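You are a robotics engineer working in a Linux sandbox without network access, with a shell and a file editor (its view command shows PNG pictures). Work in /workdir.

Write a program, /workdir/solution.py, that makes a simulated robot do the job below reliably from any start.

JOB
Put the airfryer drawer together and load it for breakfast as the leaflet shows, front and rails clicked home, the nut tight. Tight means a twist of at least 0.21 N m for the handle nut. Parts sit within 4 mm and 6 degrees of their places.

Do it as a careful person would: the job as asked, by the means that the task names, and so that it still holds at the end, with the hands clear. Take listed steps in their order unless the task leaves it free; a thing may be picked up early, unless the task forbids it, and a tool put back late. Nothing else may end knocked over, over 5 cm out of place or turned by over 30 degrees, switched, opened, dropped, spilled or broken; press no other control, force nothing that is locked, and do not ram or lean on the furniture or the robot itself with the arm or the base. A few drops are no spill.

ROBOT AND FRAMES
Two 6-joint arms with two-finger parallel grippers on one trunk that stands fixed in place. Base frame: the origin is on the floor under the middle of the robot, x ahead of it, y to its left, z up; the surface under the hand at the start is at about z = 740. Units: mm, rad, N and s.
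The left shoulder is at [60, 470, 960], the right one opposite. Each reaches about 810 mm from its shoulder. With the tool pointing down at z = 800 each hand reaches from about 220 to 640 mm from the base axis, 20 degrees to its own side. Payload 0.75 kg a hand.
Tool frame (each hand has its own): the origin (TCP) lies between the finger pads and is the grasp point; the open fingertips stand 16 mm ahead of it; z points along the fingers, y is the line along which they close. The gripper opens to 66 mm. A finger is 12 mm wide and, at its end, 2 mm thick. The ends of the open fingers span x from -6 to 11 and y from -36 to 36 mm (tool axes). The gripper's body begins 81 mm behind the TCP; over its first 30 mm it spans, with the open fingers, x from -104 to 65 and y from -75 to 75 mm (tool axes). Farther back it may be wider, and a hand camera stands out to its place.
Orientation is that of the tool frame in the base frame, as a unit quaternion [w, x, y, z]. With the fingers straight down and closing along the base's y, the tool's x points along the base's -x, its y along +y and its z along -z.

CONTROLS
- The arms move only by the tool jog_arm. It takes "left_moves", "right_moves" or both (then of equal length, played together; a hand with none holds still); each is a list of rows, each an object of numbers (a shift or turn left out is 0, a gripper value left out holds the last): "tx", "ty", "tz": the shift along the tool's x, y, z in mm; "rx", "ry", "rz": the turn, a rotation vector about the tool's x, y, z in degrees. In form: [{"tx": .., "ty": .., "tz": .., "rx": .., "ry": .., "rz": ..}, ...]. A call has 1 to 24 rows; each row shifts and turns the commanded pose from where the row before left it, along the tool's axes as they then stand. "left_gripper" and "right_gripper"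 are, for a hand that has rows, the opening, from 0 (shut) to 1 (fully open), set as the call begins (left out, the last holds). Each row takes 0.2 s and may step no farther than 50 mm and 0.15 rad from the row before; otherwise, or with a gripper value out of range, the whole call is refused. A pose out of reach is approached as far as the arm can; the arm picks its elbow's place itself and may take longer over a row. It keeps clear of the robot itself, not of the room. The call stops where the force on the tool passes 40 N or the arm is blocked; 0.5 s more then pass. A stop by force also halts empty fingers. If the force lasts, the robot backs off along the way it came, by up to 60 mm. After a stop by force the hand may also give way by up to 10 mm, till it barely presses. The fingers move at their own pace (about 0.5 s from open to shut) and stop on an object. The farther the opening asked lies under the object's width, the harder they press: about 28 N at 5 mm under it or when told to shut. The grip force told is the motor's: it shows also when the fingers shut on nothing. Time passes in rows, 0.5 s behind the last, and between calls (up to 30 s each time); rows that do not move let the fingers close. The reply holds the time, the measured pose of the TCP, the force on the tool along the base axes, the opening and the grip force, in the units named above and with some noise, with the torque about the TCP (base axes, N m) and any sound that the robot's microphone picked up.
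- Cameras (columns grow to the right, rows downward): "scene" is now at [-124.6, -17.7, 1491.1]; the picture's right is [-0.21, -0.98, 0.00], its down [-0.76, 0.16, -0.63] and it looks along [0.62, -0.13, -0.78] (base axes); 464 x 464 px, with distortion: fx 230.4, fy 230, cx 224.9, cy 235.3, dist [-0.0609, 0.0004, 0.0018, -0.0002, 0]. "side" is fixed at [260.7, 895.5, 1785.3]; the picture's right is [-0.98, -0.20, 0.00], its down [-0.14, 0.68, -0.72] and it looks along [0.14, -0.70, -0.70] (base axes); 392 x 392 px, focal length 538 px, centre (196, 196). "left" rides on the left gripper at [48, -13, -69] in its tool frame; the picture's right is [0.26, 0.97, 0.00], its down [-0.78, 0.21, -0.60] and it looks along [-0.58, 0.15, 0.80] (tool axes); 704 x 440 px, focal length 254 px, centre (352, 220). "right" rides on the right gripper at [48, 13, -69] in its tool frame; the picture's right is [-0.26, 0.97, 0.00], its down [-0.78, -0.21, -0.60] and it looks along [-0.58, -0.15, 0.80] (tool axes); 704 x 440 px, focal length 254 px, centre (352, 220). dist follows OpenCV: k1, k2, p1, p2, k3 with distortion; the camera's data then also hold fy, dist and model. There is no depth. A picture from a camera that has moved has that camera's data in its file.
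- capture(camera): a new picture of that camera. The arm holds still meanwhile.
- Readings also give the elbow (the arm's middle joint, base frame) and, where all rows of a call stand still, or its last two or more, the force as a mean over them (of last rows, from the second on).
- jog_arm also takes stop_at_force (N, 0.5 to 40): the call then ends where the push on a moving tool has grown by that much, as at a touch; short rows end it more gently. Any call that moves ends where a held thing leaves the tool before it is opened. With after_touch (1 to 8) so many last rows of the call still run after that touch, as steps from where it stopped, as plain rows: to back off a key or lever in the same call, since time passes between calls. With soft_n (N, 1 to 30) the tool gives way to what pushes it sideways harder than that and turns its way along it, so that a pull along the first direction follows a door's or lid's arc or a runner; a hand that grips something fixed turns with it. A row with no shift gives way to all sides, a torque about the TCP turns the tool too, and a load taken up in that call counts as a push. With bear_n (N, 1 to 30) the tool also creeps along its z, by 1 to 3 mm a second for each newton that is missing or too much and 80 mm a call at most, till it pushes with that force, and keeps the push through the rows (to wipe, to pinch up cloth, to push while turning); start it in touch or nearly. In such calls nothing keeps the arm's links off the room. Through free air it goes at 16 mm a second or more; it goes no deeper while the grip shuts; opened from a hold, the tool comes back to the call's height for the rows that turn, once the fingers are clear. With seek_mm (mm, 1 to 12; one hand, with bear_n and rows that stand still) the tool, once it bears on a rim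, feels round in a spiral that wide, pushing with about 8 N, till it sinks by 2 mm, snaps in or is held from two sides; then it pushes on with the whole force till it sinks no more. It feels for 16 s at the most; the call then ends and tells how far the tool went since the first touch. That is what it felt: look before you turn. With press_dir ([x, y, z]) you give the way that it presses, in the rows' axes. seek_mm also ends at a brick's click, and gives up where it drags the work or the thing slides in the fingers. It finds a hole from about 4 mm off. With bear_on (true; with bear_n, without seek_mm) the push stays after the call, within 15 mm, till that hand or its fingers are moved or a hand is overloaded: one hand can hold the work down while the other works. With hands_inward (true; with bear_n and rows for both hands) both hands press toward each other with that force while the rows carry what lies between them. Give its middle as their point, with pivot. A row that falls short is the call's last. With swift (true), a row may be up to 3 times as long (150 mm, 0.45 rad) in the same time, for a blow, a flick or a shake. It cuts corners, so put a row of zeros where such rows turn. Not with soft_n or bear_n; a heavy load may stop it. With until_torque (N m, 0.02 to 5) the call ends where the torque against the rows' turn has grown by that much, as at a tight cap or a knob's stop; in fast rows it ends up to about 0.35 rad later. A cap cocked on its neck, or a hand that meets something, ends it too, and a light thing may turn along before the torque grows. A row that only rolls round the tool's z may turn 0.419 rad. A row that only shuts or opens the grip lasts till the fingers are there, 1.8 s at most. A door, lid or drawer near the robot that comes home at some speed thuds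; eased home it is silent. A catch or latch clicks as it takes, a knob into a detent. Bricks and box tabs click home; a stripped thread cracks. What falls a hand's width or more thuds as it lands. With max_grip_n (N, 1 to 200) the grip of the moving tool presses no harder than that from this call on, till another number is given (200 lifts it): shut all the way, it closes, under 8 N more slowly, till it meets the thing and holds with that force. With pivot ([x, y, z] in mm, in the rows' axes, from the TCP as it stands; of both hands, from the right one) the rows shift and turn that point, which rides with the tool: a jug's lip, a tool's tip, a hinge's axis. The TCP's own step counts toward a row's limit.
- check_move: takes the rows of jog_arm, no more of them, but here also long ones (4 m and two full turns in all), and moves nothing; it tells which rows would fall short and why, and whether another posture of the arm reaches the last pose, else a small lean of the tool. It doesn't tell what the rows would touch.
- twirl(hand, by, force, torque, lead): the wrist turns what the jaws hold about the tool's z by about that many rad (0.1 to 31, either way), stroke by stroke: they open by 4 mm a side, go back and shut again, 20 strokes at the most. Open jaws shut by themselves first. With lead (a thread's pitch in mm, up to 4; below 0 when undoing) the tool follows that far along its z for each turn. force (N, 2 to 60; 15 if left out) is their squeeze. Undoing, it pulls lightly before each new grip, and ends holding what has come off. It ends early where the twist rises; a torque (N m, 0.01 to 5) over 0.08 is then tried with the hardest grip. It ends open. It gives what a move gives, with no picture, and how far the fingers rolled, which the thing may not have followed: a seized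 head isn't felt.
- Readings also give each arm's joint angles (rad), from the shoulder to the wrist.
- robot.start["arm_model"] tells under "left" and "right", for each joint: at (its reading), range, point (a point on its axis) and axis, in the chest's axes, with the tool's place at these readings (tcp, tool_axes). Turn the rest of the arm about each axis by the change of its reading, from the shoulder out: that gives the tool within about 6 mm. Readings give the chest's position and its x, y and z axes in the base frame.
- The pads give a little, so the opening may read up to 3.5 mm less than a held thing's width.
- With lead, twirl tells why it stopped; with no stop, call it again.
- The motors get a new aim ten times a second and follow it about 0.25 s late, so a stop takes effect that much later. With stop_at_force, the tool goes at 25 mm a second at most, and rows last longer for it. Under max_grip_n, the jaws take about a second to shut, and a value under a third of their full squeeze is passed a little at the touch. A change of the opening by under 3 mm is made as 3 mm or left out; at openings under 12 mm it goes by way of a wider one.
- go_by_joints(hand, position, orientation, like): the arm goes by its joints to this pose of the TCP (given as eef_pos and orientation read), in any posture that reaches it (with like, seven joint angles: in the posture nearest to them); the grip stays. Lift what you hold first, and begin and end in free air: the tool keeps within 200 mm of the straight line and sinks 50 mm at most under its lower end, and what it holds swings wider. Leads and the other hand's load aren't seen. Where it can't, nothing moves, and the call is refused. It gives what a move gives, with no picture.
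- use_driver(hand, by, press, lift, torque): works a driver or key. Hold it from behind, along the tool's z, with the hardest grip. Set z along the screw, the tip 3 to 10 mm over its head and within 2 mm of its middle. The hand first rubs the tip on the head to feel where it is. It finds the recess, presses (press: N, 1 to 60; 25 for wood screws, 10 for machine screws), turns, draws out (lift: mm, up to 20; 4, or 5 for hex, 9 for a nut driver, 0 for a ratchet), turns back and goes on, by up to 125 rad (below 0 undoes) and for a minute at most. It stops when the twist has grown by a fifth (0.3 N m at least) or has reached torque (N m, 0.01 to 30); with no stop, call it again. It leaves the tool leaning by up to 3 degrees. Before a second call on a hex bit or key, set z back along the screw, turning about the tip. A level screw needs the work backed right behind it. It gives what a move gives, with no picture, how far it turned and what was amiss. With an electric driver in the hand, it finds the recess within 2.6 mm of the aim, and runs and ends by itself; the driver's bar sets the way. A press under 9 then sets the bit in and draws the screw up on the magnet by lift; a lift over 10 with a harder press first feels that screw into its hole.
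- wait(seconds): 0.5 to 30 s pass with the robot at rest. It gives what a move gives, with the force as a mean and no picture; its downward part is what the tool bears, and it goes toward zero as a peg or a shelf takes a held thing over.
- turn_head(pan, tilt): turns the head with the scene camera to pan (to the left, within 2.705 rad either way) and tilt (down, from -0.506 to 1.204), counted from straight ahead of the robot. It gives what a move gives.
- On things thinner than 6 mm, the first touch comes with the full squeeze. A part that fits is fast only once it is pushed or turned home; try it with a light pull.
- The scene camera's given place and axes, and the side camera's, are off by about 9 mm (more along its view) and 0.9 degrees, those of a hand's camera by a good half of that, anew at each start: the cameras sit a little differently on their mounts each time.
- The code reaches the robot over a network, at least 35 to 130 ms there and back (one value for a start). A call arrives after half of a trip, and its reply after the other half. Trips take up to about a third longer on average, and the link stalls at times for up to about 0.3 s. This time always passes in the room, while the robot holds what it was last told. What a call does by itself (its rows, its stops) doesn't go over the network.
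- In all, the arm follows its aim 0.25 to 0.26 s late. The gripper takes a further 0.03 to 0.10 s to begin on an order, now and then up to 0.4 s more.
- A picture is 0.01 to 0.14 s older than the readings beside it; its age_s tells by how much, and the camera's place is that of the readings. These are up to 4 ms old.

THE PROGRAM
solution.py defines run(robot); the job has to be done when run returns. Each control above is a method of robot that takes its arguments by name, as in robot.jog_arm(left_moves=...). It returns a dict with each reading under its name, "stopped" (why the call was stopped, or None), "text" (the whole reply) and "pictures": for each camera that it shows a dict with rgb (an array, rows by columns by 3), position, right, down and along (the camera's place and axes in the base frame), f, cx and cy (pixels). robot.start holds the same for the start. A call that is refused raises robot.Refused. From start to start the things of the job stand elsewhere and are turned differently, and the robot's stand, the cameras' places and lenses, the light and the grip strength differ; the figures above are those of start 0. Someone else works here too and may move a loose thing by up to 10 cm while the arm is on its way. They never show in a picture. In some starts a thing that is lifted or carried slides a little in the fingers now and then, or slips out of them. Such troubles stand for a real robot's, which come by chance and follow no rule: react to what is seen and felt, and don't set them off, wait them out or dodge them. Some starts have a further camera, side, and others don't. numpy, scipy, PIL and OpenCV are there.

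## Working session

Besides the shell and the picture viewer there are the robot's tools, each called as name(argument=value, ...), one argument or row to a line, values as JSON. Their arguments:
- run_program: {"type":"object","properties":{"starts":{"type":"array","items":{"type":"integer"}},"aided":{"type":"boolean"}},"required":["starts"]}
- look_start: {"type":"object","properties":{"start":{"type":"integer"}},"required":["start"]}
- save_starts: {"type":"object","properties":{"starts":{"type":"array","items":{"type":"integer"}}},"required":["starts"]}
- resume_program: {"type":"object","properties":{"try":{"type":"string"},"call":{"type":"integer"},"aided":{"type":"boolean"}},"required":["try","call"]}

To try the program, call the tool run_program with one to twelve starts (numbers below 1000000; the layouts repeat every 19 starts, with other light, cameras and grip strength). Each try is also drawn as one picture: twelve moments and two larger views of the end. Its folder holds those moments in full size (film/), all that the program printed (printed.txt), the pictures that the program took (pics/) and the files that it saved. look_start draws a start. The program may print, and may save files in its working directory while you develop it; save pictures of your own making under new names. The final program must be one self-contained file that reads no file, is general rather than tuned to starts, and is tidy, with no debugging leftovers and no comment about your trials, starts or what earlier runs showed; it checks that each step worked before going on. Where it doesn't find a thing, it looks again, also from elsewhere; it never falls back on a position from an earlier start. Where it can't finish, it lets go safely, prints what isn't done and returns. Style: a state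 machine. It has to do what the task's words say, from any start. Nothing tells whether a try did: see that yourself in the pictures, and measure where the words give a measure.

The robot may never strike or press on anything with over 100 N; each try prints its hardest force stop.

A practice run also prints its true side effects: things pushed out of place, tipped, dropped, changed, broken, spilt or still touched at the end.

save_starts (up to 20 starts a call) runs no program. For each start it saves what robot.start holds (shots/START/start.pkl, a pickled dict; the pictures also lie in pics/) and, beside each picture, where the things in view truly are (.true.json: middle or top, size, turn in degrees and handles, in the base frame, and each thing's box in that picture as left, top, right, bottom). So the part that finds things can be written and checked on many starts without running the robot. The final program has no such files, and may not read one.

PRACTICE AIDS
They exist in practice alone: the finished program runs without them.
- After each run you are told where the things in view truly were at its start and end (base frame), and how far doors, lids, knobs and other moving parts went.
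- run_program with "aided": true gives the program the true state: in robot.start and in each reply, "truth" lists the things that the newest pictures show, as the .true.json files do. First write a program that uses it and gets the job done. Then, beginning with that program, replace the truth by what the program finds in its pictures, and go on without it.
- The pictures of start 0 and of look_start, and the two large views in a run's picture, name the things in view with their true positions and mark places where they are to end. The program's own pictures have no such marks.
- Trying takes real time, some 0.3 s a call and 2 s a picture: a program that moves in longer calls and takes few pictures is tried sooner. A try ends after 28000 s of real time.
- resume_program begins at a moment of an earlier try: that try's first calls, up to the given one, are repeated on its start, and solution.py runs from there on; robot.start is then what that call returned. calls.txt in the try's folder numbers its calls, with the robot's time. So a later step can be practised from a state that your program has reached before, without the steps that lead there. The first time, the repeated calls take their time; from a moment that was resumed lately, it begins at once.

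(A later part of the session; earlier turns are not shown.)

```bash
cd /workdir; cat src/m_job.py
```

```text
# ---------------------------------------------------------------- the job

SURVEY = ((130, -10, 460), (330, -20, 340), (90, -90, 330), (90, 90, 360))
MOST_STEPS, MOST_TROUBLES, MOST_SEARCHES, MOST_MISSES, MOST_PECKS, MOST_DRAGS, MOST_STROKES = 900, 50, 6, 2, 4, 8, 160


class Job:
    """The job as a state machine: each state is a method that does one step, checks it, and names the next."""

    def __init__(self, robot):
        self.world = World(robot)
        left, right = (Worker(self.world, hand) for hand in self.world.hands.values())
        left.mate, right.mate = right, left
        self.workers = {left.hand: left, right.hand: right}
        self.state, self.plan, self.way, self.fixed, self.arranged = self.get_ready, None, None, [self.world.board], False
        self.active, self.nut_way, self.twists = None, 0, []
        self.steps = self.troubles = self.surveys = self.drags = self.pecks = self.strokes = self.inspections = 0

    def step(self):
        self.steps += 1
        try:
            self.state = self.state()
        except Trouble as trouble:
            self.troubles += 1
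            print(f'{self.state.__name__}: {trouble}')
            self.state = self.recover
        if self.state and (self.steps > MOST_STEPS or self.troubles > MOST_TROUBLES):
            self.state = self.finish

    @property
    def holder(self):
        return next((worker for worker in self.workers.values() if worker.hand.held), None)

    def nearest(self, place):
        """The hands that hold nothing, the one nearer to a place first."""
        free = [worker for worker in self.workers.values() if not worker.hand.held]
        return sorted(free, key=lambda worker: np.linalg.norm(worker.arm.shoulder - place))

    def loose_parts(self):
        return [part for part in self.world.parts if part.parent is None]

    # finding the parts

    def get_ready(self):
        """Takes the hands aside, and lets each camera learn its place from the fingers."""
        world = self.world
        try_seats(world)
        for worker in self.workers.values():
            worker.park()
        for hand in world.hands.values():
            for width, fitter, subject in ((30., acquire, world), (OPEN, fit, world.known)):
                hand.arm.grip(width)
                fitter(subject, world.take(hand), {hand: finger_edges(hand.arm.width, hand.camera.local[:3, 3])})
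        picture = world.take()
        find_board(world, picture)
        take_stock(world, picture, [world.pan, world.front, world.nut, *world.moulds, *world.spits])
        return self.survey

    def survey(self):
        """Each hand looks over its half of the board, from other places each time."""
        world = self.world
        scatter, self.surveys = min(90., 45. * self.surveys), self.surveys + 1
        for worker in self.nearest(CENTRE):
            worker.mate.park()
            for x, y, distance in SURVEY:
                B, (dx, dy) = world.board.T, world.rng.uniform(-scatter, scatter, 2)
                if worker.face(apply(B, (worker.arm.sign * x + dx, y + dy, 10)), distance, (90, 78, 66, 54), B[:3, 0]):
                    take_stock(world, world.take(worker.hand), self.loose_parts())
        return self.find_ledge if world.pan.found else self.decide

    def find_ledge(self):
        """Looks down beside the ends of the pan until it is plain which of them has the ledge."""
        world = self.world
        for end in (150, -150, 200, -200):
            if world.pan.votes >= 2:
                break
            place = apply(world.pan.T, (end, 0, 10))
            worker = self.nearest(place)[0]
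            worker.mate.park()
            if worker.face(place, 300):
                take_stock(world, world.take(worker.hand), [])
        return self.decide

    def search(self):
        """Looks for a part where it was last, with one hand and then the other, and else all over the board."""
        world, part = self.world, self.wanted()
        part.searches += 1
        workers = self.nearest(part.middle)
        if part.best is None or part.searches > len(workers):
            part.found = part.doubted = False
            return self.survey
        worker, place = workers[part.searches - 1], np.r_[part.middle[:2], BOARD_TOP + 20]
        worker.mate.park()
        if worker.face(place, 240 + part.shape.radius, (90, 78, 66, 54)):
            worker.look()
            take_white(world, worker.picture)
            part.doubted = False
            share = worker.share(part)
            part.found = bool(find(world, worker.picture, part, place, 220, max(FAIR, share + .02))) or share > FAIR
        return self.decide

    def wanted(self):
        """A part that has to be looked for: one that isn't needed yet is sought less long."""
        for part in self.world.parts:
            if part.found and not part.doubted:
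                part.searches = 0
            elif part.searches < (MOST_SEARCHES if part in (self.world.pan, self.next_part()) else 3):
                return part
        return None

    def next_part(self):
        return next((part for part in self.world.leaflet if not part.seated), None)

    # choosing the next step

    def decide(self):
        world, part, self.active = self.world, self.next_part(), None
        if self.wanted():
            return self.search
        if not world.pan.found:
            return self.finish
        if self.holder:
            return self.think_again
        if not self.arranged:
            return self.arrange
        if world.nut.seated and not world.nut_tight and self.strokes < MOST_STROKES:
            return self.reach_nut
        if part is None:
            return self.inspect
        if not part.found:
            return self.finish
        self.plan = plan_fitting(world, part)
        if self.plan is None:
            self.arranged = False
            raise Trouble(f'there is no way to put the {part.name} in')
        return self.fetch

    def think_again(self):
        """Plans anew for a part that is still held after some trouble; if it keeps missing, it is taken afresh."""
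        world, part = self.world, self.holder.hand.held
        fitting = self.arranged and part is self.next_part() and part.misses < MOST_MISSES
        self.plan = plan_fitting(world, part) if fitting else None
        self.plan = self.plan or plan_clearing(world, part, [world.pan.T] if self.arranged else self.way)
        if self.plan is None:
            raise Trouble(f'there is no place for the {part.name}')
        return self.deliver

    def arrange(self):
        """Clears the way of the pan, and drags it to where both hands can work in it."""
        self.way, blockers = plan_drag(self.world, self.fixed)
        if blockers:
            self.plan = plan_clearing(self.world, blockers[0], self.way) if blockers[0].detours < 3 else None
            if self.plan is None:
                self.fixed.append(blockers[0])
            return self.fetch if self.plan else self.arrange
        if len(self.way) > 1 and self.drags < MOST_DRAGS:
            return self.drag
        self.arranged = True
        self.world.share_out()
        return self.decide

    def drag(self):
        pan = self.world.pan
        hand, grasp, poses = plan_pull(self.world, self.way)
        worker = self.active = self.workers[hand]
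        worker.mate.park()
        self.drags += 1
        if worker.approach(pan, grasp, pan.T) and not self.wanted():
            worker.close_on(pan, grasp)
            worker.drag(poses)
            worker.put_down()
            pan.doubted = True
        return self.decide

    # taking a part to its place

    def fetch(self):
        plan, worker = self.plan, self.workers[self.plan.hand]
        worker.mate.park()
        if not worker.approach(plan.part, plan.grasp, plan.start):
            return self.decide
        self.active = worker
        nearly_home = plan.final and not plan.second and plan.part.parent and not plan.part.seat.feel
        worker.close_on(plan.part, plan.grasp)
        if nearly_home and apart(plan.part.T, plan.part.seat.T) < 12 and plan.part.seat.height(plan.part) < 4:
            return self.set_right
        worker.rise()
        return self.deliver

    def deliver(self):
        self.active = self.holder
        return self.hand_over if self.plan.second else self.fit_in if self.plan.final else self.set_down

    def hand_over(self):
        plan, giver = self.plan, self.holder
        taker = giver.mate
        taker.park()
        giver.carry(plan.meeting)
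        self.active = taker
        taker.approach(plan.part, plan.second, plan.part.T)
        taker.close_on(plan.part, plan.second)
        giver.arm.grip(giver.hand.grasp.opening)
        giver.hand.held = giver.hand.grasp = plan.second = None
        plan.hand = taker.hand
        giver.withdraw(45.)
        giver.park()
        taker.check_hold()
        return self.deliver

    def set_down(self):
        worker, part, target = self.holder, self.plan.part, self.plan.target
        worker.carry(lifted(target, 25))
        worker.line_up(lambda: lifted(target, 10), 3., 2)
        worker.lower(lifted(target, -1.5))
        worker.put_down()
        part.detours, part.misses = part.detours + 1, 0
        worker.spot(part)
        return self.decide

    def fit_in(self):
        """Brings the held part over its seat, with the other hand's camera on it where its own doesn't show enough."""
        world, worker, part = self.world, self.holder, self.plan.part
        seat = part.seat
        part.misses += 1
        if worker.reaches_seat():
            worker.carry(seat.T @ seat.waiting)
        if not worker.reaches_seat():
            part.misses = MOST_MISSES
            raise Trouble(f'the seat is out of reach as the {part.name} is held')
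        if part is world.front or vagueness(world, worker.picture, part, seat.base) > seat.play + .1:
            worker.mate.watch(part, seat.base)
            worker.look_both()
        if world.pan.doubted:
            raise Trouble('the pan is not where it was')
        self.pecks = 0
        return self.insert

    def insert(self):
        """Lines the part up and lowers it into its seat. If it is held up, it tries again, and at last feels for the way in."""
        worker, part = self.holder, self.plan.part
        seat = part.seat
        self.pecks += 1
        for height in np.arange(seat.entry + 5, 20, -25) if seat.entry > 40 else (seat.entry + 5,):
            if worker.line_up(lambda: lifted(seat.T, height), seat.play) > 4:
                raise Trouble(f'the {part.name} does not come into line with its seat')
        self.world.rig.clicked = False
        worker.sink()
        if seat.height(part) > seat.caught and seat.feel and self.pecks > 1:
            worker.press(seat.push or 6., seek_mm=seat.feel)
        if seat.height(part) < seat.caught:
            return self.push_home if seat.push else self.release
        if self.pecks >= MOST_PECKS:
            raise Trouble(f'the {part.name} does not find the way into its seat')
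        worker.advance(lifted(worker.hand.T, seat.entry + 4 - seat.height(part)), 4.)
        return self.insert

    def push_home(self):
        worker, part = self.holder, self.plan.part
        for force in part.seat.push + np.array([0, 6, 10]):
            if not self.world.rig.clicked:
                worker.press(float(force))
        if not self.world.rig.clicked:
            raise Trouble(f'the {part.name} did not click home')
        return self.release

    def set_right(self):
        """Shifts a part that lies in its seat, but askew."""
        worker, seat = self.holder, self.plan.part.seat
        worker.check_hold()
        worker.line_up(lambda: lifted(seat.goal, 2.), 1.)
        worker.sink()
        return self.release

    def release(self):
        worker, part = self.holder, self.plan.part
        seat, T = part.seat, worker.let_go()
        local, sigma = (seat.local, spread(.3, .3)) if seat.push else (inv(seat.base.T) @ T, spread(1.5, 2.))
        if seat.base is self.world.front:
            local[:2, 3], sigma[:2] = seat.local[:2, 3], .5
        part.put(local, sigma, seat.base)
        worker.withdraw()
        return self.check

    def check(self):
        """Sees whether the part sits in its place, now that the hand is off it. The moulds may have shifted the plate."""
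        world, worker, part = self.world, self.workers[self.plan.hand], self.plan.part
        worker.look_both()
        if worker.share(part) < .5:
            worker.spot(part)
        part.seated = self.sits(part)
        if not part.seated:
            raise Trouble(f'the {part.name} does not sit in its place')
        if part in world.moulds and all(mould.seated for mould in world.moulds):
            world.plate.seated = self.sits(world.plate)
        return self.decide

    def sits(self, part):
        """The handle droops until its nut is tight, and the nut begins above its place. The plate counts with its moulds."""
        world = self.world
        part.turn_like(part.seat.T)
        shift = part.middle - apply(part.seat.T, part.kind.middle)
        turn = np.linalg.norm(rotvec((inv(part.seat.T) @ part.T)[:3, :3]) * [1, part.kind.name != 'spit', 1]) / DEG
        if part in (world.handle, world.nut):
            return np.linalg.norm(shift) < 8 and turn < 12
        riders = [mould.middle - mould.seat.goal[:3, 3] for mould in world.moulds if mould.parent is part and mould.seated]
        return max(np.hypot(*each[:2]) for each in [shift] + riders) < 3. and abs(shift[2]) < 4.5 and turn < 5

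    # the nut

    def reach_nut(self):
        """Puts the fingers of the hand that is best placed about the nut."""
        grips = nut_grips(self.world.nut.seat.T)
        options = [(cost, worker, way) for hand, worker in self.workers.items() for way, cost in enumerate(strain(hand, grips))]
        _, worker, way = min(options, key=lambda option: option[0])
        self.active, self.nut_way, self.twists = worker, way, []
        worker.mate.park()
        worker.arm.grip(NUT_OPENING)
        worker.travel(backed(worker.nut_grip(way), 45))
        worker.look()
        worker.come_to(backed(worker.nut_grip(way), 25), 1.)
        worker.advance(worker.nut_grip(way), 5.)
        return self.run_down

    def run_down(self):
        """Runs the nut down with light strokes; a firm one after every few tells whether it is down."""
        worker, way, nut = self.active, self.nut_way, self.world.nut
        worker.centre_on_nut(way)
        twists = [worker.stroke(way, firm) for firm in (False, False, False, False, True)]
        self.strokes += len(twists)
        down = nut.seat.height(nut) < -2.5 and (twists[-1] > .15 or np.median(twists) > .1)
        return self.pull_up if down or self.strokes > MOST_STROKES - 40 else self.run_down

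    def pull_up(self):
        """Goes on with firm strokes until the nut has borne its twist in a row of them."""
        worker, world = self.active, self.world
        worker.centre_on_nut(self.nut_way)
        self.twists.append(worker.stroke(self.nut_way, True))
        self.strokes += 1
        world.nut_tight = len(self.twists) >= 14 and np.median(self.twists[-7:]) > NUT_TIGHT
        if not world.nut_tight and self.strokes < MOST_STROKES:
            return self.pull_up
        worker.withdraw()
        return self.decide

    # the end, and trouble

    def inspect(self):
        """Looks over the loaded drawer from above, and takes up again what doesn't sit in its place."""
        world = self.world
        worker = self.nearest(world.pan.middle)[0]
        worker.mate.park()
        self.inspections += 1
        for spit in world.spits:
            spit.loosen(spread((1., 3., .5), .5))
        if worker.face(world.pan.middle, 300):
            worker.look()
            for part in world.leaflet:
                if part in worker.seen and worker.seen[part].amount > 25:
                    part.doubted = worker.share(part) < .4
                    part.seated = self.sits(part) and not part.doubted
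        return self.decide if self.next_part() and self.inspections < 4 else self.finish

    def recover(self):
        """Gets the hands clear of whatever they were at; a part that is still held stays so."""
        if self.active:
            self.active.hand.shunned.append(self.active.hand.T)
        self.active = None
        for worker in self.workers.values():
            hand = worker.hand
            if hand.held is self.world.pan:
                worker.put_down()
                self.world.pan.doubted = True
            elif hand.held:
                worker.check_hold()
                worker.rise()
            elif not self.world.clear(hand.bodies(), self.world.obstacles(but=[hand]), 25):
                worker.withdraw(50.)
        return self.decide

    def finish(self):
        """Sets down what is still held, takes the hands clear, and tells what isn't done."""
        world = self.world
        for worker in self.workers.values():
            if worker.hand.held:
                with contextlib.suppress(Trouble):
                    self.plan = plan_clearing(world, worker.hand.held, [world.pan.T])
                    if self.plan and not self.plan.second:
                        self.set_down()
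            with contextlib.suppress(Trouble):
                if worker.hand.held:
                    worker.feel_down()
                    worker.put_down()
                worker.park()
        left = [part.name for part in world.leaflet if not part.seated] + ['tightening the nut'] * (not world.nut_tight)
        print('Not done: ' + ', '.join(left) if left else 'The drawer is put together and loaded.')
        return None


def run(robot):
    job = Job(robot)
    while job.state:
        job.step()
```

```bash
cd /workdir; cat src/l_hands.py src/j_grasp.py
```

```text
# ---------------------------------------------------------------- taking parts and setting them down

STANDOFF, NUT_SWING, NUT_OPENING, NUT_TIGHT, NUT_LIMIT = 85., 14 * DEG, 36., .24, .34


class Worker(Mover):
    """A hand that takes parts and sets them down, watching them through its camera."""

    def __init__(self, world, hand):
        super().__init__(world, hand)
        self.mate, self.picture, self.seen, self.watching, self.frictions = None, None, {}, False, []

    # looking

    def look(self):
        """Takes a picture and fits all things to it; a loose part that doesn't show where it should is doubted."""
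        self.picture = self.world.take(self.hand)
        self.seen = track(self.world, self.picture)
        for thing, sighting in self.seen.items():
            if thing.parent is None and thing is not self.world.board and sighting.amount > 20:
                thing.doubted = sighting.share < (FAIR if thing.doubted else .3)

    def look_both(self):
        if self.mate.watching:
            self.mate.look()
        self.look()

    def share(self, thing):
        return self.seen[thing].share if thing in self.seen else 0.

    def spot(self, part):
        """Makes sure of a part before the hand; a loose one may have been moved."""
        world = self.world
        self.look()
        if part.parent:
            sure = regain(world, self.picture, part, spread(4., 3.)) > .45
        else:
            take_white(world, self.picture)
            sure = find(world, self.picture, part, part.middle, 120, max(FAIR, self.share(part) + .02)) or self.share(part) > .5
        part.doubted = not sure
        if not sure:
            raise Trouble(f'the {part.name} is not where it was')
        if not part.carried:
            weigh_ends(world, self.picture, part)

    def park(self):
        self.watching = False
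        super().park()

    def watch(self, part, base):
        self.watching = super().watch(part, base)

    # holding

    def pinches(self, grasp):
        return max(1., grasp.width - 5) < self.arm.width < grasp.width + 3

    def doubt_hold(self, sigma=spread((1., .3, 1.), (2., 3., 1.))):
        """The held part may have moved in the fingers."""
        part = self.hand.held
        part.loosen(hinged(sigma, part.local[:3, 3] - PAD))
        self.hand.catch_up(.15)

    def check_hold(self):
        """Makes sure that the part is still in the fingers, and sees how it sits there."""
        part = self.hand.held
        self.doubt_hold()
        self.look()
        share = self.share(part)
        if share < .62:
            share = regain(self.world, self.picture, part, hinged(spread((4., .4, 5.), (4., 10., 2.)), part.local[:3, 3] - PAD))
        if not self.pinches(self.hand.grasp) or share < .3:
            self.lose_hold()
            raise Trouble(f'the {part.name} has left the fingers')

    def lose_hold(self):
        part = self.hand.held
        part.put(part.T, spread(4., 4.))
        part.found, part.votes, self.hand.held, self.hand.grasp = False, 0., None, None

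    def approach(self, part, grasp, start):
        """Goes before a part that was at start, and tells whether it still is."""
        self.arm.grip(grasp.opening)
        self.travel(backed(start @ grasp.T, STANDOFF))
        self.spot(part)
        part.turn_like(start)
        return apart(part.T, start) < 12

    def close_on(self, part, grasp):
        hand, start = self.hand, part.T
        self.advance(backed(part.T @ grasp.T, 25), 10.)
        self.look()
        if part in self.seen and self.share(part) < .3:
            part.doubted = True
            raise Trouble(f'the {part.name} is no longer before the fingers')
        self.come_to(backed(part.T @ grasp.T, 20), 1.)
        self.advance(part.T @ grasp.T, 5.)
        self.come_to(part.T @ grasp.T, 1.2, 2)
        self.arm.grip(0, grasp.squeeze)
        if not self.pinches(grasp):
            self.arm.grip(grasp.opening)
            part.doubted = True
            raise Trouble(f'the fingers did not get the {part.name}')
        local = inv(hand.T) @ part.T
        point, R = apply(local, grasp.point) * [1, 0, 1], rot(np.cross(local[:3, :3] @ grasp.T[:3, 1], EY)) @ local[:3, :3]
        part.put(pose(point - R @ grasp.point, R), hinged(spread((1.5, .4, 1.5), (2., 3., 1.)), -R @ grasp.point), hand)
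        hand.held, hand.grasp, part.seated = part, grasp, False

    def advance(self, goal, step, settle=True):
        stopped = self.glide(goal, step, settle)
        if stopped:
            raise Trouble(f'the {self.arm.side} hand was stopped: {stopped}')

    def rise(self):
        """Lifts the held part off what it lies on, or out of its seat."""
        part = self.hand.held
        over_seat = (inv(part.seat.T) @ part.T)[:3, 3]
        height = max(30., part.seat.entry + 15 - over_seat[2]) if np.linalg.norm(over_seat[:2]) < 30 else 30.
        self.advance(lifted(self.hand.T, height), 6.)
        self.check_hold()

    def drag(self, poses):
        """Slides the held pan through poses, at the height at which it stands."""
        hand, path = self.hand, [self.arm.q]
        tools = [hand.T] + [lifted(T @ inv(at_rest(self.world, hand.held)) @ hand.T, 1.) for T in poses]
        for A, B in zip(tools, tools[1:]):
            for share in np.linspace(0, 1, int(apart(A, B) / 7) + 2)[1:]:
                path.append(hand.joints_for(blend(A, B, share), path[-1]))
        stopped = self.arm.follow(path[1:], settle=True)
        if stopped:
            raise Trouble(f'the pan was stopped on its way: {stopped}')

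    def tool_for(self, T):
        return T @ inv(self.hand.held.local)

    def reaches_seat(self):
        """Whether the arm can bring the part to its seat as it now sits in the fingers."""
        seat = self.hand.held.seat
        tools = [self.tool_for(lifted(seat.T, height)) for height in (0, seat.entry + 5)]
        return all(self.arm.reaches(T, self.hand.joints_for(T)) for T in tools)

    def carry(self, T):
        self.travel(self.tool_for(T))
        self.check_hold()

    def line_up(self, target, within=1.2, tries=3):
        """Brings the held part to a pose that is told anew after each look; tells how far off it stays, its height counting less."""
        part = self.hand.held
        for _ in range(tries):
            self.come_to(self.tool_for(target()), .9 * within, 3)
            if self.mate.watching:
                self.mate.look()
            self.check_hold()
            off = apart(lifted(part.T, .7 * (target()[2, 3] - part.T[2, 3])), target())
            if off < within:
                break
        return off

    def lower(self, T):
        self.advance(self.tool_for(T), 3., settle=False)

    def sink(self):
        """Lowers the held part into its seat in short steps, until it stays behind. Once it is in, it draws a loose base along."""
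        part = self.hand.held
        seat, bias = part.seat, self.arm.bias.copy()
        for height in np.arange(seat.height(part) - 3, -7, -3):
            self.lower(lifted(seat.T if height > seat.entry - 7 else seat.goal, height))
            behind = seat.height(part) - height
            if behind < 1.5:
                bias = self.arm.bias.copy()
            elif behind > 3.5:
                break
        self.arm.bias = bias
        self.touched(.5)

    def press(self, force, **how):
        self.arm.bear(force, self.hand.T[:3, :3].T @ -UP, **how)
        self.touched(1.)

    def touched(self, share):
        """The held part has borne on its base, which may have given way; looks how they stand now."""
        world, base = self.world, self.hand.held.seat.base
        world.pan.loosen(share * spread((3., 3., 0), (0, 0, 1.5)))
        if base is world.plate:
            base.loosen(spread((2., 2., 0), (0, 0, 1.)))
            for mould in world.moulds:
                if mould.parent is base:
                    mould.loosen(spread((.7, .7, 0), 0))
        self.check_hold()

    def feel_down(self):
        """Lowers the held part until it meets something."""
        part = self.hand.held
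        self.glide(lifted(self.hand.T, TABLE_TOP - apply(part.T, part.shape.all)[:, 2].min()), 4., False, stop_at_force=8.)

    def let_go(self):
        """Opens the fingers as far as they have room, and tells where the part was then."""
        hand, grasp = self.hand, self.hand.grasp
        T, near = hand.held.T, self.world.obstacles(but=[hand])
        widths = np.arange(min(OPEN, grasp.width + (18 if grasp.inside else 30)), grasp.release, -3)
        self.arm.grip(next((width for width in widths if all(
            self.world.clear(hand_bodies(backed(hand.T, way), width), near, 3.) for way in (0, 25, 50))), grasp.release))
        hand.held = hand.grasp = None
        hand.catch_up(.1)
        return T

    def put_down(self):
        """Leaves the held part standing where it is."""
        part = self.hand.held
        self.let_go()
        T = at_rest(self.world, part)
        part.put(T, resting_doubt(self.world, part, T))
        self.withdraw()

    def withdraw(self, way=60.):
        self.glide(backed(self.hand.T, way), 10.)

    # turning the nut

    def centre_on_nut(self, way):
        """Looks at the nut, and puts the open fingers about it for a stroke."""
        world = self.world
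        world.pan.loosen(spread((1.5, 1.5, .1), (.1, .1, .7)))
        world.nut.loosen(spread((.15, .15, .7), .3))
        world.handle.loosen(spread((.1, .1, .4), (.4, .8, 1.5)))
        self.look()
        if self.share(world.nut) < .55 and regain(world, self.picture, world.nut, spread((1.5, 1.5, 3.), 1.)) < .3:
            raise Trouble('the nut is not between the fingers')
        self.come_to(self.nut_grip(way), 1.)

    def nut_grip(self, way):
        nut = self.world.nut
        return nut_grips(pose(nut.T[:3, 3], nut.seat.T[:3, :3]))[way] @ pose(R=rz(-NUT_SWING))

    def stroke(self, way, firm):
        """Turns the nut by one short stroke, and tells the twist that it bore. A light stroke slips on a nut that is down."""
        arm, swing = self.arm, 2 * NUT_SWING
        stopped = arm.roll(0, 200., 4, swing, 10, until_torque=NUT_LIMIT) if firm else arm.roll(0, 15., 5, swing, 2)
        if stopped:
            arm.grip(NUT_OPENING)
            self.centre_on_nut(way)
            return NUT_LIMIT * ('torque' in stopped)
        twist = arm.twist
        if arm.roll(NUT_OPENING, 200., 2, -swing, 2):
            raise Trouble('the fingers caught beside the nut')
        self.frictions.append(-arm.twist)
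        return twist - np.mean(self.frictions)
# ---------------------------------------------------------------- ways to hold the parts

PAD = np.array([1.5, 0., 10.])


class Grasp:
    """The tool's pose in a part's frame, with the pads on point and closing along across.

    The fingers lean by tilt from the direction toward. Only some grasps serve to put the part into its seat;
    some have one finger inside the part."""

    def __init__(self, point, across, toward, tilt, width, spare, cost=0., squeeze=200., seats=True, inside=False):
        along = rot(across * tilt * DEG) @ toward
        R = np.c_[np.cross(across, along), across, along]
        self.T, self.point = pose(point - R @ PAD, R), np.array(point, float)
        self.width, self.opening, self.squeeze, self.seats = width, min(OPEN, width + spare), squeeze, seats
        self.release, self.inside, self.tilt, self.cost = width + 9, inside, tilt, cost + (tilt / 40) ** 2


def pinches(points, directions, width, spare, toward=(-UP,), most=50, cost=lambda point: 0., **how):
    return [Grasp(point, k * across, way, tilt, width, spare, cost(point), **how) for point in points for across in directions
            for way in toward for k in (1, -1) for tilt in range(-most, most + 1, 10)]


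AROUND = [rz(a * DEG) @ EX for a in range(0, 180, 15)]
GRASPS = {
    'pan': (pinches([(x, k * 78.5, 64) for x in (0, -50, 50) for k in (1, -1)], [EY], 3., 22, cost=lambda p: abs(p[0]) / 80)
            + pinches([(k * 93.5, y, 64) for y in (0, -40, 40) for k in (1, -1)], [EX], 3., 22, cost=lambda p: abs(p[1]) / 80)),
    'front': (pinches([(0, y, 76) for y in (0, -20, 20)], [EX], 19.6, 14, cost=lambda p: abs(p[1]) / 20)
              + pinches([(25, 0, 34)], [EY], 27., 16, [ry(-15 * DEG) @ -EX], seats=False)),
    'handle': pinches([(32, 0, 9), (32, 0, 13)], [EY], 24.4, 16, cost=lambda p: (p[2] - 9) / 6),
    'nut': pinches([(0, 0, 10)], AROUND, 29.4, 16, most=30),
    'plate': pinches([(0, 0, 39)], [EX], 7.8, 20) + pinches([(0, 0, 39)], [EY], 29.2, 18, cost=lambda p: .3),
    'mould': [grasp for a in range(0, 360, 15) for R in [rz(a * DEG)] for grasp in
              pinches([R @ (21.1, 0, 33)], [R @ ry(6 * DEG) @ EX], 4., 16, [R @ ry(6 * DEG) @ -UP], 30, inside=True)],
    'rail': (pinches([(x, 0, 11) for x in (0, -40, 40)], [EY], 11., 16, cost=lambda p: abs(p[0]) / 25)
             + pinches([(0, 0, 14)], [EY], 11., 9, cost=lambda p: 1.)
             + [grasp for k in (1, -1) for grasp in
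                pinches([(x, k * 2.5, 13) for x in (0, -40, 40)], [UP], 26., 14, [-k * EY], 40, seats=False)]),
    'spit': pinches([(0, y, .5) for y in (0, -20, 20)], [EX], 22., 10, cost=lambda p: abs(p[1]) / 20, squeeze=4.)}


def strain(hand, T):
    """How awkward it is for a hand to be at each of many poses; infinite where it can't. Poses like those at which
    it has met trouble count as awkward too."""
    arm = hand.arm
    q = arm.solve(T) - hand.known.x[hand.offset]
    span, trunk = np.maximum(arm.span(q), arm.stretch(T) - 4), np.full(T.shape[:-2], np.inf)
    usable = (span < REACH - 5) & np.all((q > JOINT_LOW + .1) & (q < JOINT_HIGH - .1), -1)
    near = usable & (np.minimum(T[..., 0, 3], T[..., 0, 3] - 170 * T[..., 0, 2]) < 320)
    trunk[near] = arm.trunk_gap(T[near])
    cost = ((np.maximum(0, span - 540) / 50) ** 2 + (np.maximum(0, span - 570) / 12) ** 2 + (np.maximum(0, 30 - trunk) / 12) ** 2
            + (q[..., 3] / 1.5) ** 2 + (q[..., 5] / 2.8) ** 4 + (np.maximum(0, .6 - q[..., 4]) / .3) ** 2)
    for bad in hand.shunned:
        cost += 2 * np.exp(-np.sum(np.square((T - bad)[..., :3, :] / [.7, .7, .7, 70]), (-1, -2)))
    return np.where(usable & (trunk > 0), cost, np.inf)


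def backed(T, way):
    return T @ pose((0, 0, -way))
```

```bash
cd /workdir; cat src/k_plan.py
```

```text
# ---------------------------------------------------------------- planning how a part gets to its place

REGRASP = 3.
FAN = np.array([rz(a)[:2, 0] for a in np.arange(16) * np.pi / 8], np.float32)


class Plan:
    """A hand takes a part with a grasp, perhaps passes it on at a meeting, and it ends at target."""

    def __init__(self, cost, part, hand, grasp, twin, target, meeting=None, second=None):
        self.cost, self.part, self.hand, self.grasp, self.start = cost, part, hand, grasp, part.T @ twin
        self.target, self.meeting, self.second, self.final = target, meeting, second, False


def cheapest(*plans):
    return min((plan for plan in plans if plan), key=lambda plan: plan.cost, default=None)


def in_order(costs, most):
    """The indices of the lowest finite costs, the lowest first."""
    order = np.argsort(costs, axis=None)[:most]
    return zip(*np.unravel_index(order[np.isfinite(costs.ravel()[order])], costs.shape))


def efforts(hand, grasps, poses, rise):
    """For each pose of a part and each grasp, how awkward it is to hold the part there and so high above."""
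    T = np.asarray(poses)[:, None] @ np.array([grasp.T for grasp in grasps])
    costs, near = np.full(T.shape[:2], np.inf), hand.arm.stretch(T) < REACH
    costs[near] = strain(hand, T[near])
    if rise:
        costs[near] += np.where(np.isfinite(strain(hand, lifted(T[near], rise))), 0, np.inf)
    return costs


def try_seats(world):
    """Notes for each seat the cost of each grasp, by the room that the parts before it leave to the fingers."""
    near = [(world.pan.shape, np.eye(4))]
    for part in world.leaflet:
        T, costs = part.seat.on(np.eye(4)), []
        for grasp in GRASPS[part.kind.name]:
            room = min(least_gap(hand_bodies(backed(T @ grasp.T, way), grasp.release), near, 6., 1.) for way in (0, 25))
            costs.append(grasp.cost + (6 - room) / 4 if grasp.seats and room >= 1 else np.inf)
        part.seat.costs = np.array(costs)
        near.append((part.shape, T))


def seating_efforts(hand, part, seats, most=np.inf):
    """For each pose of its seat and each grasp up to some cost, how awkward it is to put a part in."""
    grasps, usable = GRASPS[part.kind.name], np.flatnonzero(part.seat.costs < most)
    costs = np.full((len(seats), len(grasps)), np.inf)
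    costs[:, usable] = efforts(hand, [grasps[g] for g in usable], seats, part.seat.entry + 22)
    return costs + part.seat.costs


def tightness(world, hand, part, T, grasp, width, near):
    """A cost for how little room the fingers have about a part at T; infinite if there is none."""
    room = 6.
    for way in (0, 25):
        bodies = hand.bodies(backed(T @ grasp.T, way), width)
        room = least_gap(bodies, near, room, .5)
        if room < .5 or not world.clear(bodies, [(world.board.shape, world.board.T)] + [(part.shape, T)] * (not grasp.inside), .2):
            return np.inf
    return (6 - room) / 4


def neighbours(world, part):
    return world.obstacles(but=(part, world.board), hands=())


def takes(world, part, hand):
    """For each grasp, the cost of taking a part from where it lies, and the twin of its pose that serves best."""
    grasps, twins, known, near = GRASPS[part.kind.name], part.kind.twins, {}, neighbours(world, part)
    if part.carried:
        return np.array([0 if grasp is hand.grasp else np.inf for grasp in grasps]), twins[:1] * len(grasps)
    costs = .5 * efforts(hand, grasps, part.T @ np.array(twins), 35)
    for k, g in zip(*np.nonzero(np.isfinite(costs))):
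        key = np.round(twins[k] @ grasps[g].T + .0123, 2).tobytes()
        if key not in known:
            known[key] = tightness(world, hand, part, part.T @ twins[k], grasps[g], grasps[g].opening, near)
        costs[k, g] += known[key]
    return costs.min(0), [twins[k] for k in costs.argmin(0)]


def plan_direct(world, part, starts, targets, ends):
    """The best way for one hand; starts holds what takes tells, and ends the costs by target and grasp, for each hand."""
    grasps, near, best = GRASPS[part.kind.name], neighbours(world, part), None
    for hand, (costs, twins) in starts.items():
        total = costs + ends[hand]
        for t, g in in_order(total, 250):
            if best and total[t, g] >= best.cost:
                break
            cost = total[t, g] + tightness(world, hand, part, targets[t], grasps[g], grasps[g].release, near)
            if np.isfinite(cost):
                best = cheapest(best, Plan(cost, part, hand, grasps[g], twins[g], targets[t]))
    return best


def meetings(part):
    """Poses of a part in the air between the hands."""
    return np.array([pose((x, 0, 960), rz(yaw * DEG) @ ry(pitch * DEG) @ rx(roll * DEG)) @ pose(-part.kind.middle)
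                     for x in (330, 400) for yaw in range(0, 360, 30) for pitch in (-25, 0, 25) for roll in range(0, 360, 45)])


def plan_handover(world, part, starts, targets, ends):
    """The best way on which one hand passes a part to the other."""
    grasps, places, near, best = GRASPS[part.kind.name], meetings(part), neighbours(world, part), None
    there = {hand: efforts(hand, grasps, places, 0) for hand in world.hands.values()}
    for giver, (costs, twins) in starts.items():
        taker = world.other(giver)
        giving, taking = there[giver] + costs, there[taker] + ends[taker].min(0) + REGRASP
        pairs = np.array([(column[:, None] + taking).min(0) for column in giving.T])
        for a, b in in_order(pairs, 1500):
            if best and pairs[a, b] >= best.cost:
                break
            first, second = grasps[a], grasps[b]
            if np.linalg.norm(first.point - second.point) < 30:
                continue
            place = places[np.argmin(giving[:, a] + taking[:, b])]
            if all(least_gap(giver.bodies(backed(place @ first.T, one), first.opening),
                             taker.bodies(backed(place @ second.T, other), second.opening), 12, 12) >= 12
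                   for one, other in ((0, 0), (0, 30), (30, 0))):
                for t, in in_order(ends[taker][:, b], 10):
                    cost = (pairs[a, b] + ends[taker][t, b] - ends[taker][:, b].min()
                            + tightness(world, taker, part, targets[t], second, second.release, near))
                    if np.isfinite(cost):
                        best = cheapest(best, Plan(cost, part, giver, first, twins[a], targets[t], place, second))
    return best


def plan_way(world, part, starts, targets, ends):
    plan = plan_direct(world, part, starts, targets, ends)
    if part.kind.passable and (plan is None or plan.cost > REGRASP + 1):
        plan = cheapest(plan, plan_handover(world, part, starts, targets, ends))
    return plan


def ground(corners, step=12.):
    """Points all over the ground that lies under a convex body."""
    rim = cv2.convexHull(corners[:, :2].astype(np.float32))[:, 0].astype(float)
    edge = np.vstack([np.linspace(a, b, int(np.linalg.norm(b - a) / step) + 2)[:-1] for a, b in zip(rim, np.roll(rim, -1, 0))])
    points = np.vstack([edge.mean(0) + (edge - edge.mean(0)) * share for share in (1, .66, .33)])
    return points[np.unique(np.round(points / step * 2), axis=0, return_index=True)[1]]


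def grounds(world, but):
    """The ground that each loose part takes up, and the rack."""
    taken = {part: ground(apply(part.T, part.shape.all)) for part in world.parts
             if part.found and part is not but and not part.rides_on(but) and not part.carried}
    taken[world.board] = ground(apply(world.board.T, np.vstack(world.board.shape.corners[1:])))
    return taken


def ground_gaps(corners, poses, points):
    """How far the ground under a convex body keeps from points, in each of many upright poses."""
    reach = (corners[:, :2] @ FAN.T).max(0).astype(np.float32)
    gaps = []
    for T in np.array_split(poses, len(poses) * len(points) // 20000 + 1):
        local = ((points - T[:, None, :2, 3]) @ T[:, :2, :2]).astype(np.float32)
        gaps.append((np.tensordot(FAN, local, (1, 2)) - reach[:, None, None]).max(0).min(1))
    return np.concatenate(gaps)


def free_spots(world, part, reserved):
    """Upright poses of a part on the board that are clear of the others and of reserved ground, and a cost for each."""
    n, B = 5000, world.board.T
    places = apply(B, np.c_[world.rng.uniform(-1, 1, (n, 2)) * BOARD_HALF, np.zeros(n)])
    poses = nudged(part.kind.rests[0][0], np.c_[places, np.zeros((n, 2)), world.rng.uniform(0, 2 * np.pi, n)])
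    corners = .75 * box(*np.c_[part.shape.low, part.shape.high].ravel())
    seen_as = inv(B) @ poses
    on_board = corners @ seen_as[:, :2, :3].transpose(0, 2, 1) + seen_as[:, None, :2, 3]
    poses = poses[np.all(np.abs(on_board) < BOARD_HALF - 10, (1, 2)) & (poses[:, 0, 3] < 630)]
    room = np.min([ground_gaps(part.shape.all, poses, points) for points in [reserved, *grounds(world, part).values()]], 0)
    costs = np.where(room > 12, np.square(np.maximum(0, 45 - room) / 18), np.inf)
    best = np.array([k for k, in in_order(costs, 400)], int)
    return poses[best], costs[best]


def plan_aside(world, part, starts, seatings, reserved):
    """The best way to set a part down upright where it is out of the way, and easily taken to its seat."""
    spots, costs = free_spots(world, part, reserved)
    if not len(spots):
        return None
    grasps = GRASPS[part.kind.name]
    there = {hand: .5 * efforts(hand, grasps, spots, 35) for hand in starts}
    onward = np.min([(there[hand] + seatings[hand]).min(1) for hand in starts], 0)
    onward = np.minimum(onward, min(costs.min() for costs in seatings.values()) + 2 * REGRASP)
    from_above = [grasp.cost if grasp.T[2, 2] < -.3 else np.inf for grasp in grasps]
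    return plan_way(world, part, starts, spots, {hand: there[hand] + from_above + (costs + onward)[:, None] for hand in starts})


def plan_clearing(world, part, way):
    """The best way to take a part out of the way on which the pan is to be dragged."""
    starts = {hand: takes(world, part, hand) for hand in world.hands.values()}
    seatings = {hand: seating_efforts(hand, part, [part.seat.on(way[-1])]) for hand in starts}
    reserved = np.vstack([ground(apply(T, world.pan.shape.all), 25) for T in way] + [drawer_ground(way[-1])])
    return plan_aside(world, part, starts, {hand: np.minimum(costs, 20) for hand, costs in seatings.items()}, reserved)


def plan_fitting(world, part):
    """The best way to put a part into its seat, or else somewhere from where it can be put there."""
    starts = {hand: takes(world, part, hand) for hand in world.hands.values()}
    seatings = {hand: seating_efforts(hand, part, [part.seat.T]) for hand in starts}
    plan = plan_way(world, part, starts, [part.seat.T], seatings)
    if plan:
        plan.final = True
    if plan is None or plan.cost > REGRASP + min(costs.min() for costs in seatings.values()) + 1:
        detour = plan_aside(world, part, starts, seatings, drawer_ground(world.pan.T))
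        if detour:
            detour.cost += REGRASP + 2 * part.detours
        plan = cheapest(plan, detour)
    return plan


# ---------------------------------------------------------------- planning where the pan goes

DRAWER = np.vstack([box(-95, 118, -85, 85, 0, 1), box(118, 222, -20, 20, 0, 1)])
STRIDE, SWING = 20., 15 * DEG
CLEARING = {'rail': 1., 'mould': 2., 'nut': 2., 'handle': 2., 'front': 4., 'plate': 5., 'spit': 30., 'board': 99.}


def drawer_ground(T):
    return ground(apply(T, DRAWER))


def nut_grips(seat):
    """The two poses of the tool from which the nut is turned, with the fingers clear of the front."""
    return np.array([seat @ pose((0, 0, 13), rz(a) @ DOWN) @ pose(-PAD * UP) for a in (np.pi, 0)])


def station_costs(world, poses):
    """How awkward all the work that is left would be with the pan in each of many poses."""
    costs = np.zeros(len(poses))
    for part in world.parts:
        if part.seat and not part.seated:
            hands = world.hands.values() if part.kind.name == 'rail' else [min(
                world.hands.values(), key=lambda hand: np.linalg.norm(hand.arm.shoulder - part.middle))]
            most = part.seat.costs.min() + 1.05
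            effort = np.min([seating_efforts(hand, part, part.seat.on(poses), most).min(1) for hand in hands], 0)
            costs += np.minimum(effort - part.seat.costs.min(), 12) * (1.5 if part.seat.feel else 1)
    if not world.nut_tight:
        grips = nut_grips(world.nut.seat.on(poses))
        costs += np.minimum(np.min([strain(hand, grips).min(0) for hand in world.hands.values()], 0), 30)
    seen_as = inv(world.board.T) @ poses
    pressed = np.array([(112, 0, 0), (-70, 78, 0), (70, 78, 0), (-70, -78, 0), (70, -78, 0)])[:, None]
    beyond = np.abs(np.sum(seen_as[:, :2, :3] * pressed[:, None], -1) + seen_as[:, :2, 3]) - BOARD_HALF
    return costs + np.maximum(beyond.max((0, 2)) + 4, 0) / 3


def plan_drag(world, fixed):
    """The way on which the pan is best dragged to where both hands can work in it, and the parts that are in that way."""
    pan, start = world.pan, world.pan.T
    origin = np.r_[start[:2, 3], yaw_of(start)]
    xs = range(min(0, int((355 - origin[0]) / STRIDE)), max(1, int((520 - origin[0]) / STRIDE) + 1))
    ys = range(min(0, int((-160 - origin[1]) / STRIDE)), max(0, int((160 - origin[1]) / STRIDE)) + 1)
    nodes = list(itertools.product(xs, ys, range(24)))
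    index, places = {node: k for k, node in enumerate(nodes)}, origin + np.array(nodes) * [STRIDE, STRIDE, SWING]
    poses = nudged(pose((0, 0, BOARD_TOP)), np.c_[places[:, :2], np.zeros((len(nodes), 3)), places[:, 2]])
    first, taken = index[0, 0, 0], grounds(world, pan)
    body = np.vstack([apply(inv(start) @ thing.T, thing.shape.all) for thing in world.things if thing is pan or thing.rides_on(pan)])
    gone = np.linalg.norm(places[:, :2] - origin[:2], axis=1) + 100 * np.abs(wrap(places[:, 2] - origin[2]))
    gaps = np.array([ground_gaps(body, poses, points) for points in taken.values()])
    blocked = gaps < np.minimum(14, gaps[:, first, None] - 1 + .05 * gone)
    behind = np.max((inv(world.board.T) @ poses)[:, 1] @ np.c_[body, np.ones(len(body))].T, 1)
    allowed = behind < max(behind[first] + 5, BOARD_HALF[1] + 40)

    stations = np.flatnonzero((places[:, 0] < 480) & (np.abs(places[:, 1]) < 100) | (np.arange(len(nodes)) == first))
    endings = dict(zip(stations, station_costs(world, poses[stations])))
    crowded = dict(zip(stations, np.array([ground_gaps(DRAWER, poses[stations], points) < 16 for points in taken.values()]).T))
    prices = np.array([CLEARING['board' if thing in fixed else thing.kind.name] for thing in taken])
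    queue, reached, best = [(0., first, first, np.zeros(len(taken), bool))], {}, (np.inf,)
    offers = {first: 0.}
    while queue and queue[0][0] < best[0]:
        cost, k, before, moved = heapq.heappop(queue)
        if k in reached:
            continue
        reached[k] = before
        if k in endings:
            total = cost + endings[k] + prices @ (crowded[k] & ~moved)
            best = (total, k, moved | crowded[k]) if total < best[0] else best
        for step in itertools.product((-1, 0, 1), repeat=3):
            n = index.get((nodes[k][0] + step[0], nodes[k][1] + step[1], (nodes[k][2] + step[2]) % 24))
            if n is not None and n not in reached and allowed[n]:
                far = 1 + max(0, places[n, 0] - 450) / 80
                offer = (cost + .04 * np.hypot(step[0], step[1]) + .07 * far * abs(step[2]) + .8 * (k == first)
                         + prices @ (blocked[:, n] & ~moved))
                if offer < offers.get(n, np.inf):
                    offers[n] = offer
                    heapq.heappush(queue, (offer, n, k, moved | blocked[:, n]))
    way = [best[1]]
    while way[-1] != first:
        way.append(reached[way[-1]])
    blockers = [thing for thing, moved in zip(taken, best[2]) if moved and thing not in fixed]
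    return poses[way[::-1]], sorted(blockers, key=lambda thing: -CLEARING[thing.kind.name])


def plan_pull(world, way):
    """The hand and the grasp that take the pan farthest along its way, and the part of the way that they cover."""
    pan, near, options = world.pan, neighbours(world, world.pan), []
    for hand in world.hands.values():
        grasps = GRASPS['pan']
        costs = efforts(hand, grasps, way, 5) + [grasp.cost for grasp in grasps]
        costs[0, np.isinf(efforts(hand, grasps, way[:1], 35)[0])] = np.inf
        rolls = hand.arm.solve(way[:, None] @ np.array([grasp.T for grasp in grasps]))
        costs[1:][np.abs(np.diff(rolls, axis=0)).max(2) > .8] = np.inf
        worst = np.maximum.accumulate(costs)
        merits = .5 * worst - np.arange(len(way))[:, None] * 4 / len(way)
        for k, g in in_order(merits[1:], 400):
            options.append((merits[k + 1, g], len(options), hand, grasps[g], k + 2))
    for _, _, hand, grasp, n in sorted(options):
        if all(np.isfinite(tightness(world, hand, pan, T, grasp, grasp.opening, near)) for T in way[:n]):
            return hand, grasp, way[1:n]
    raise Trouble('neither hand can get hold of the pan')
```

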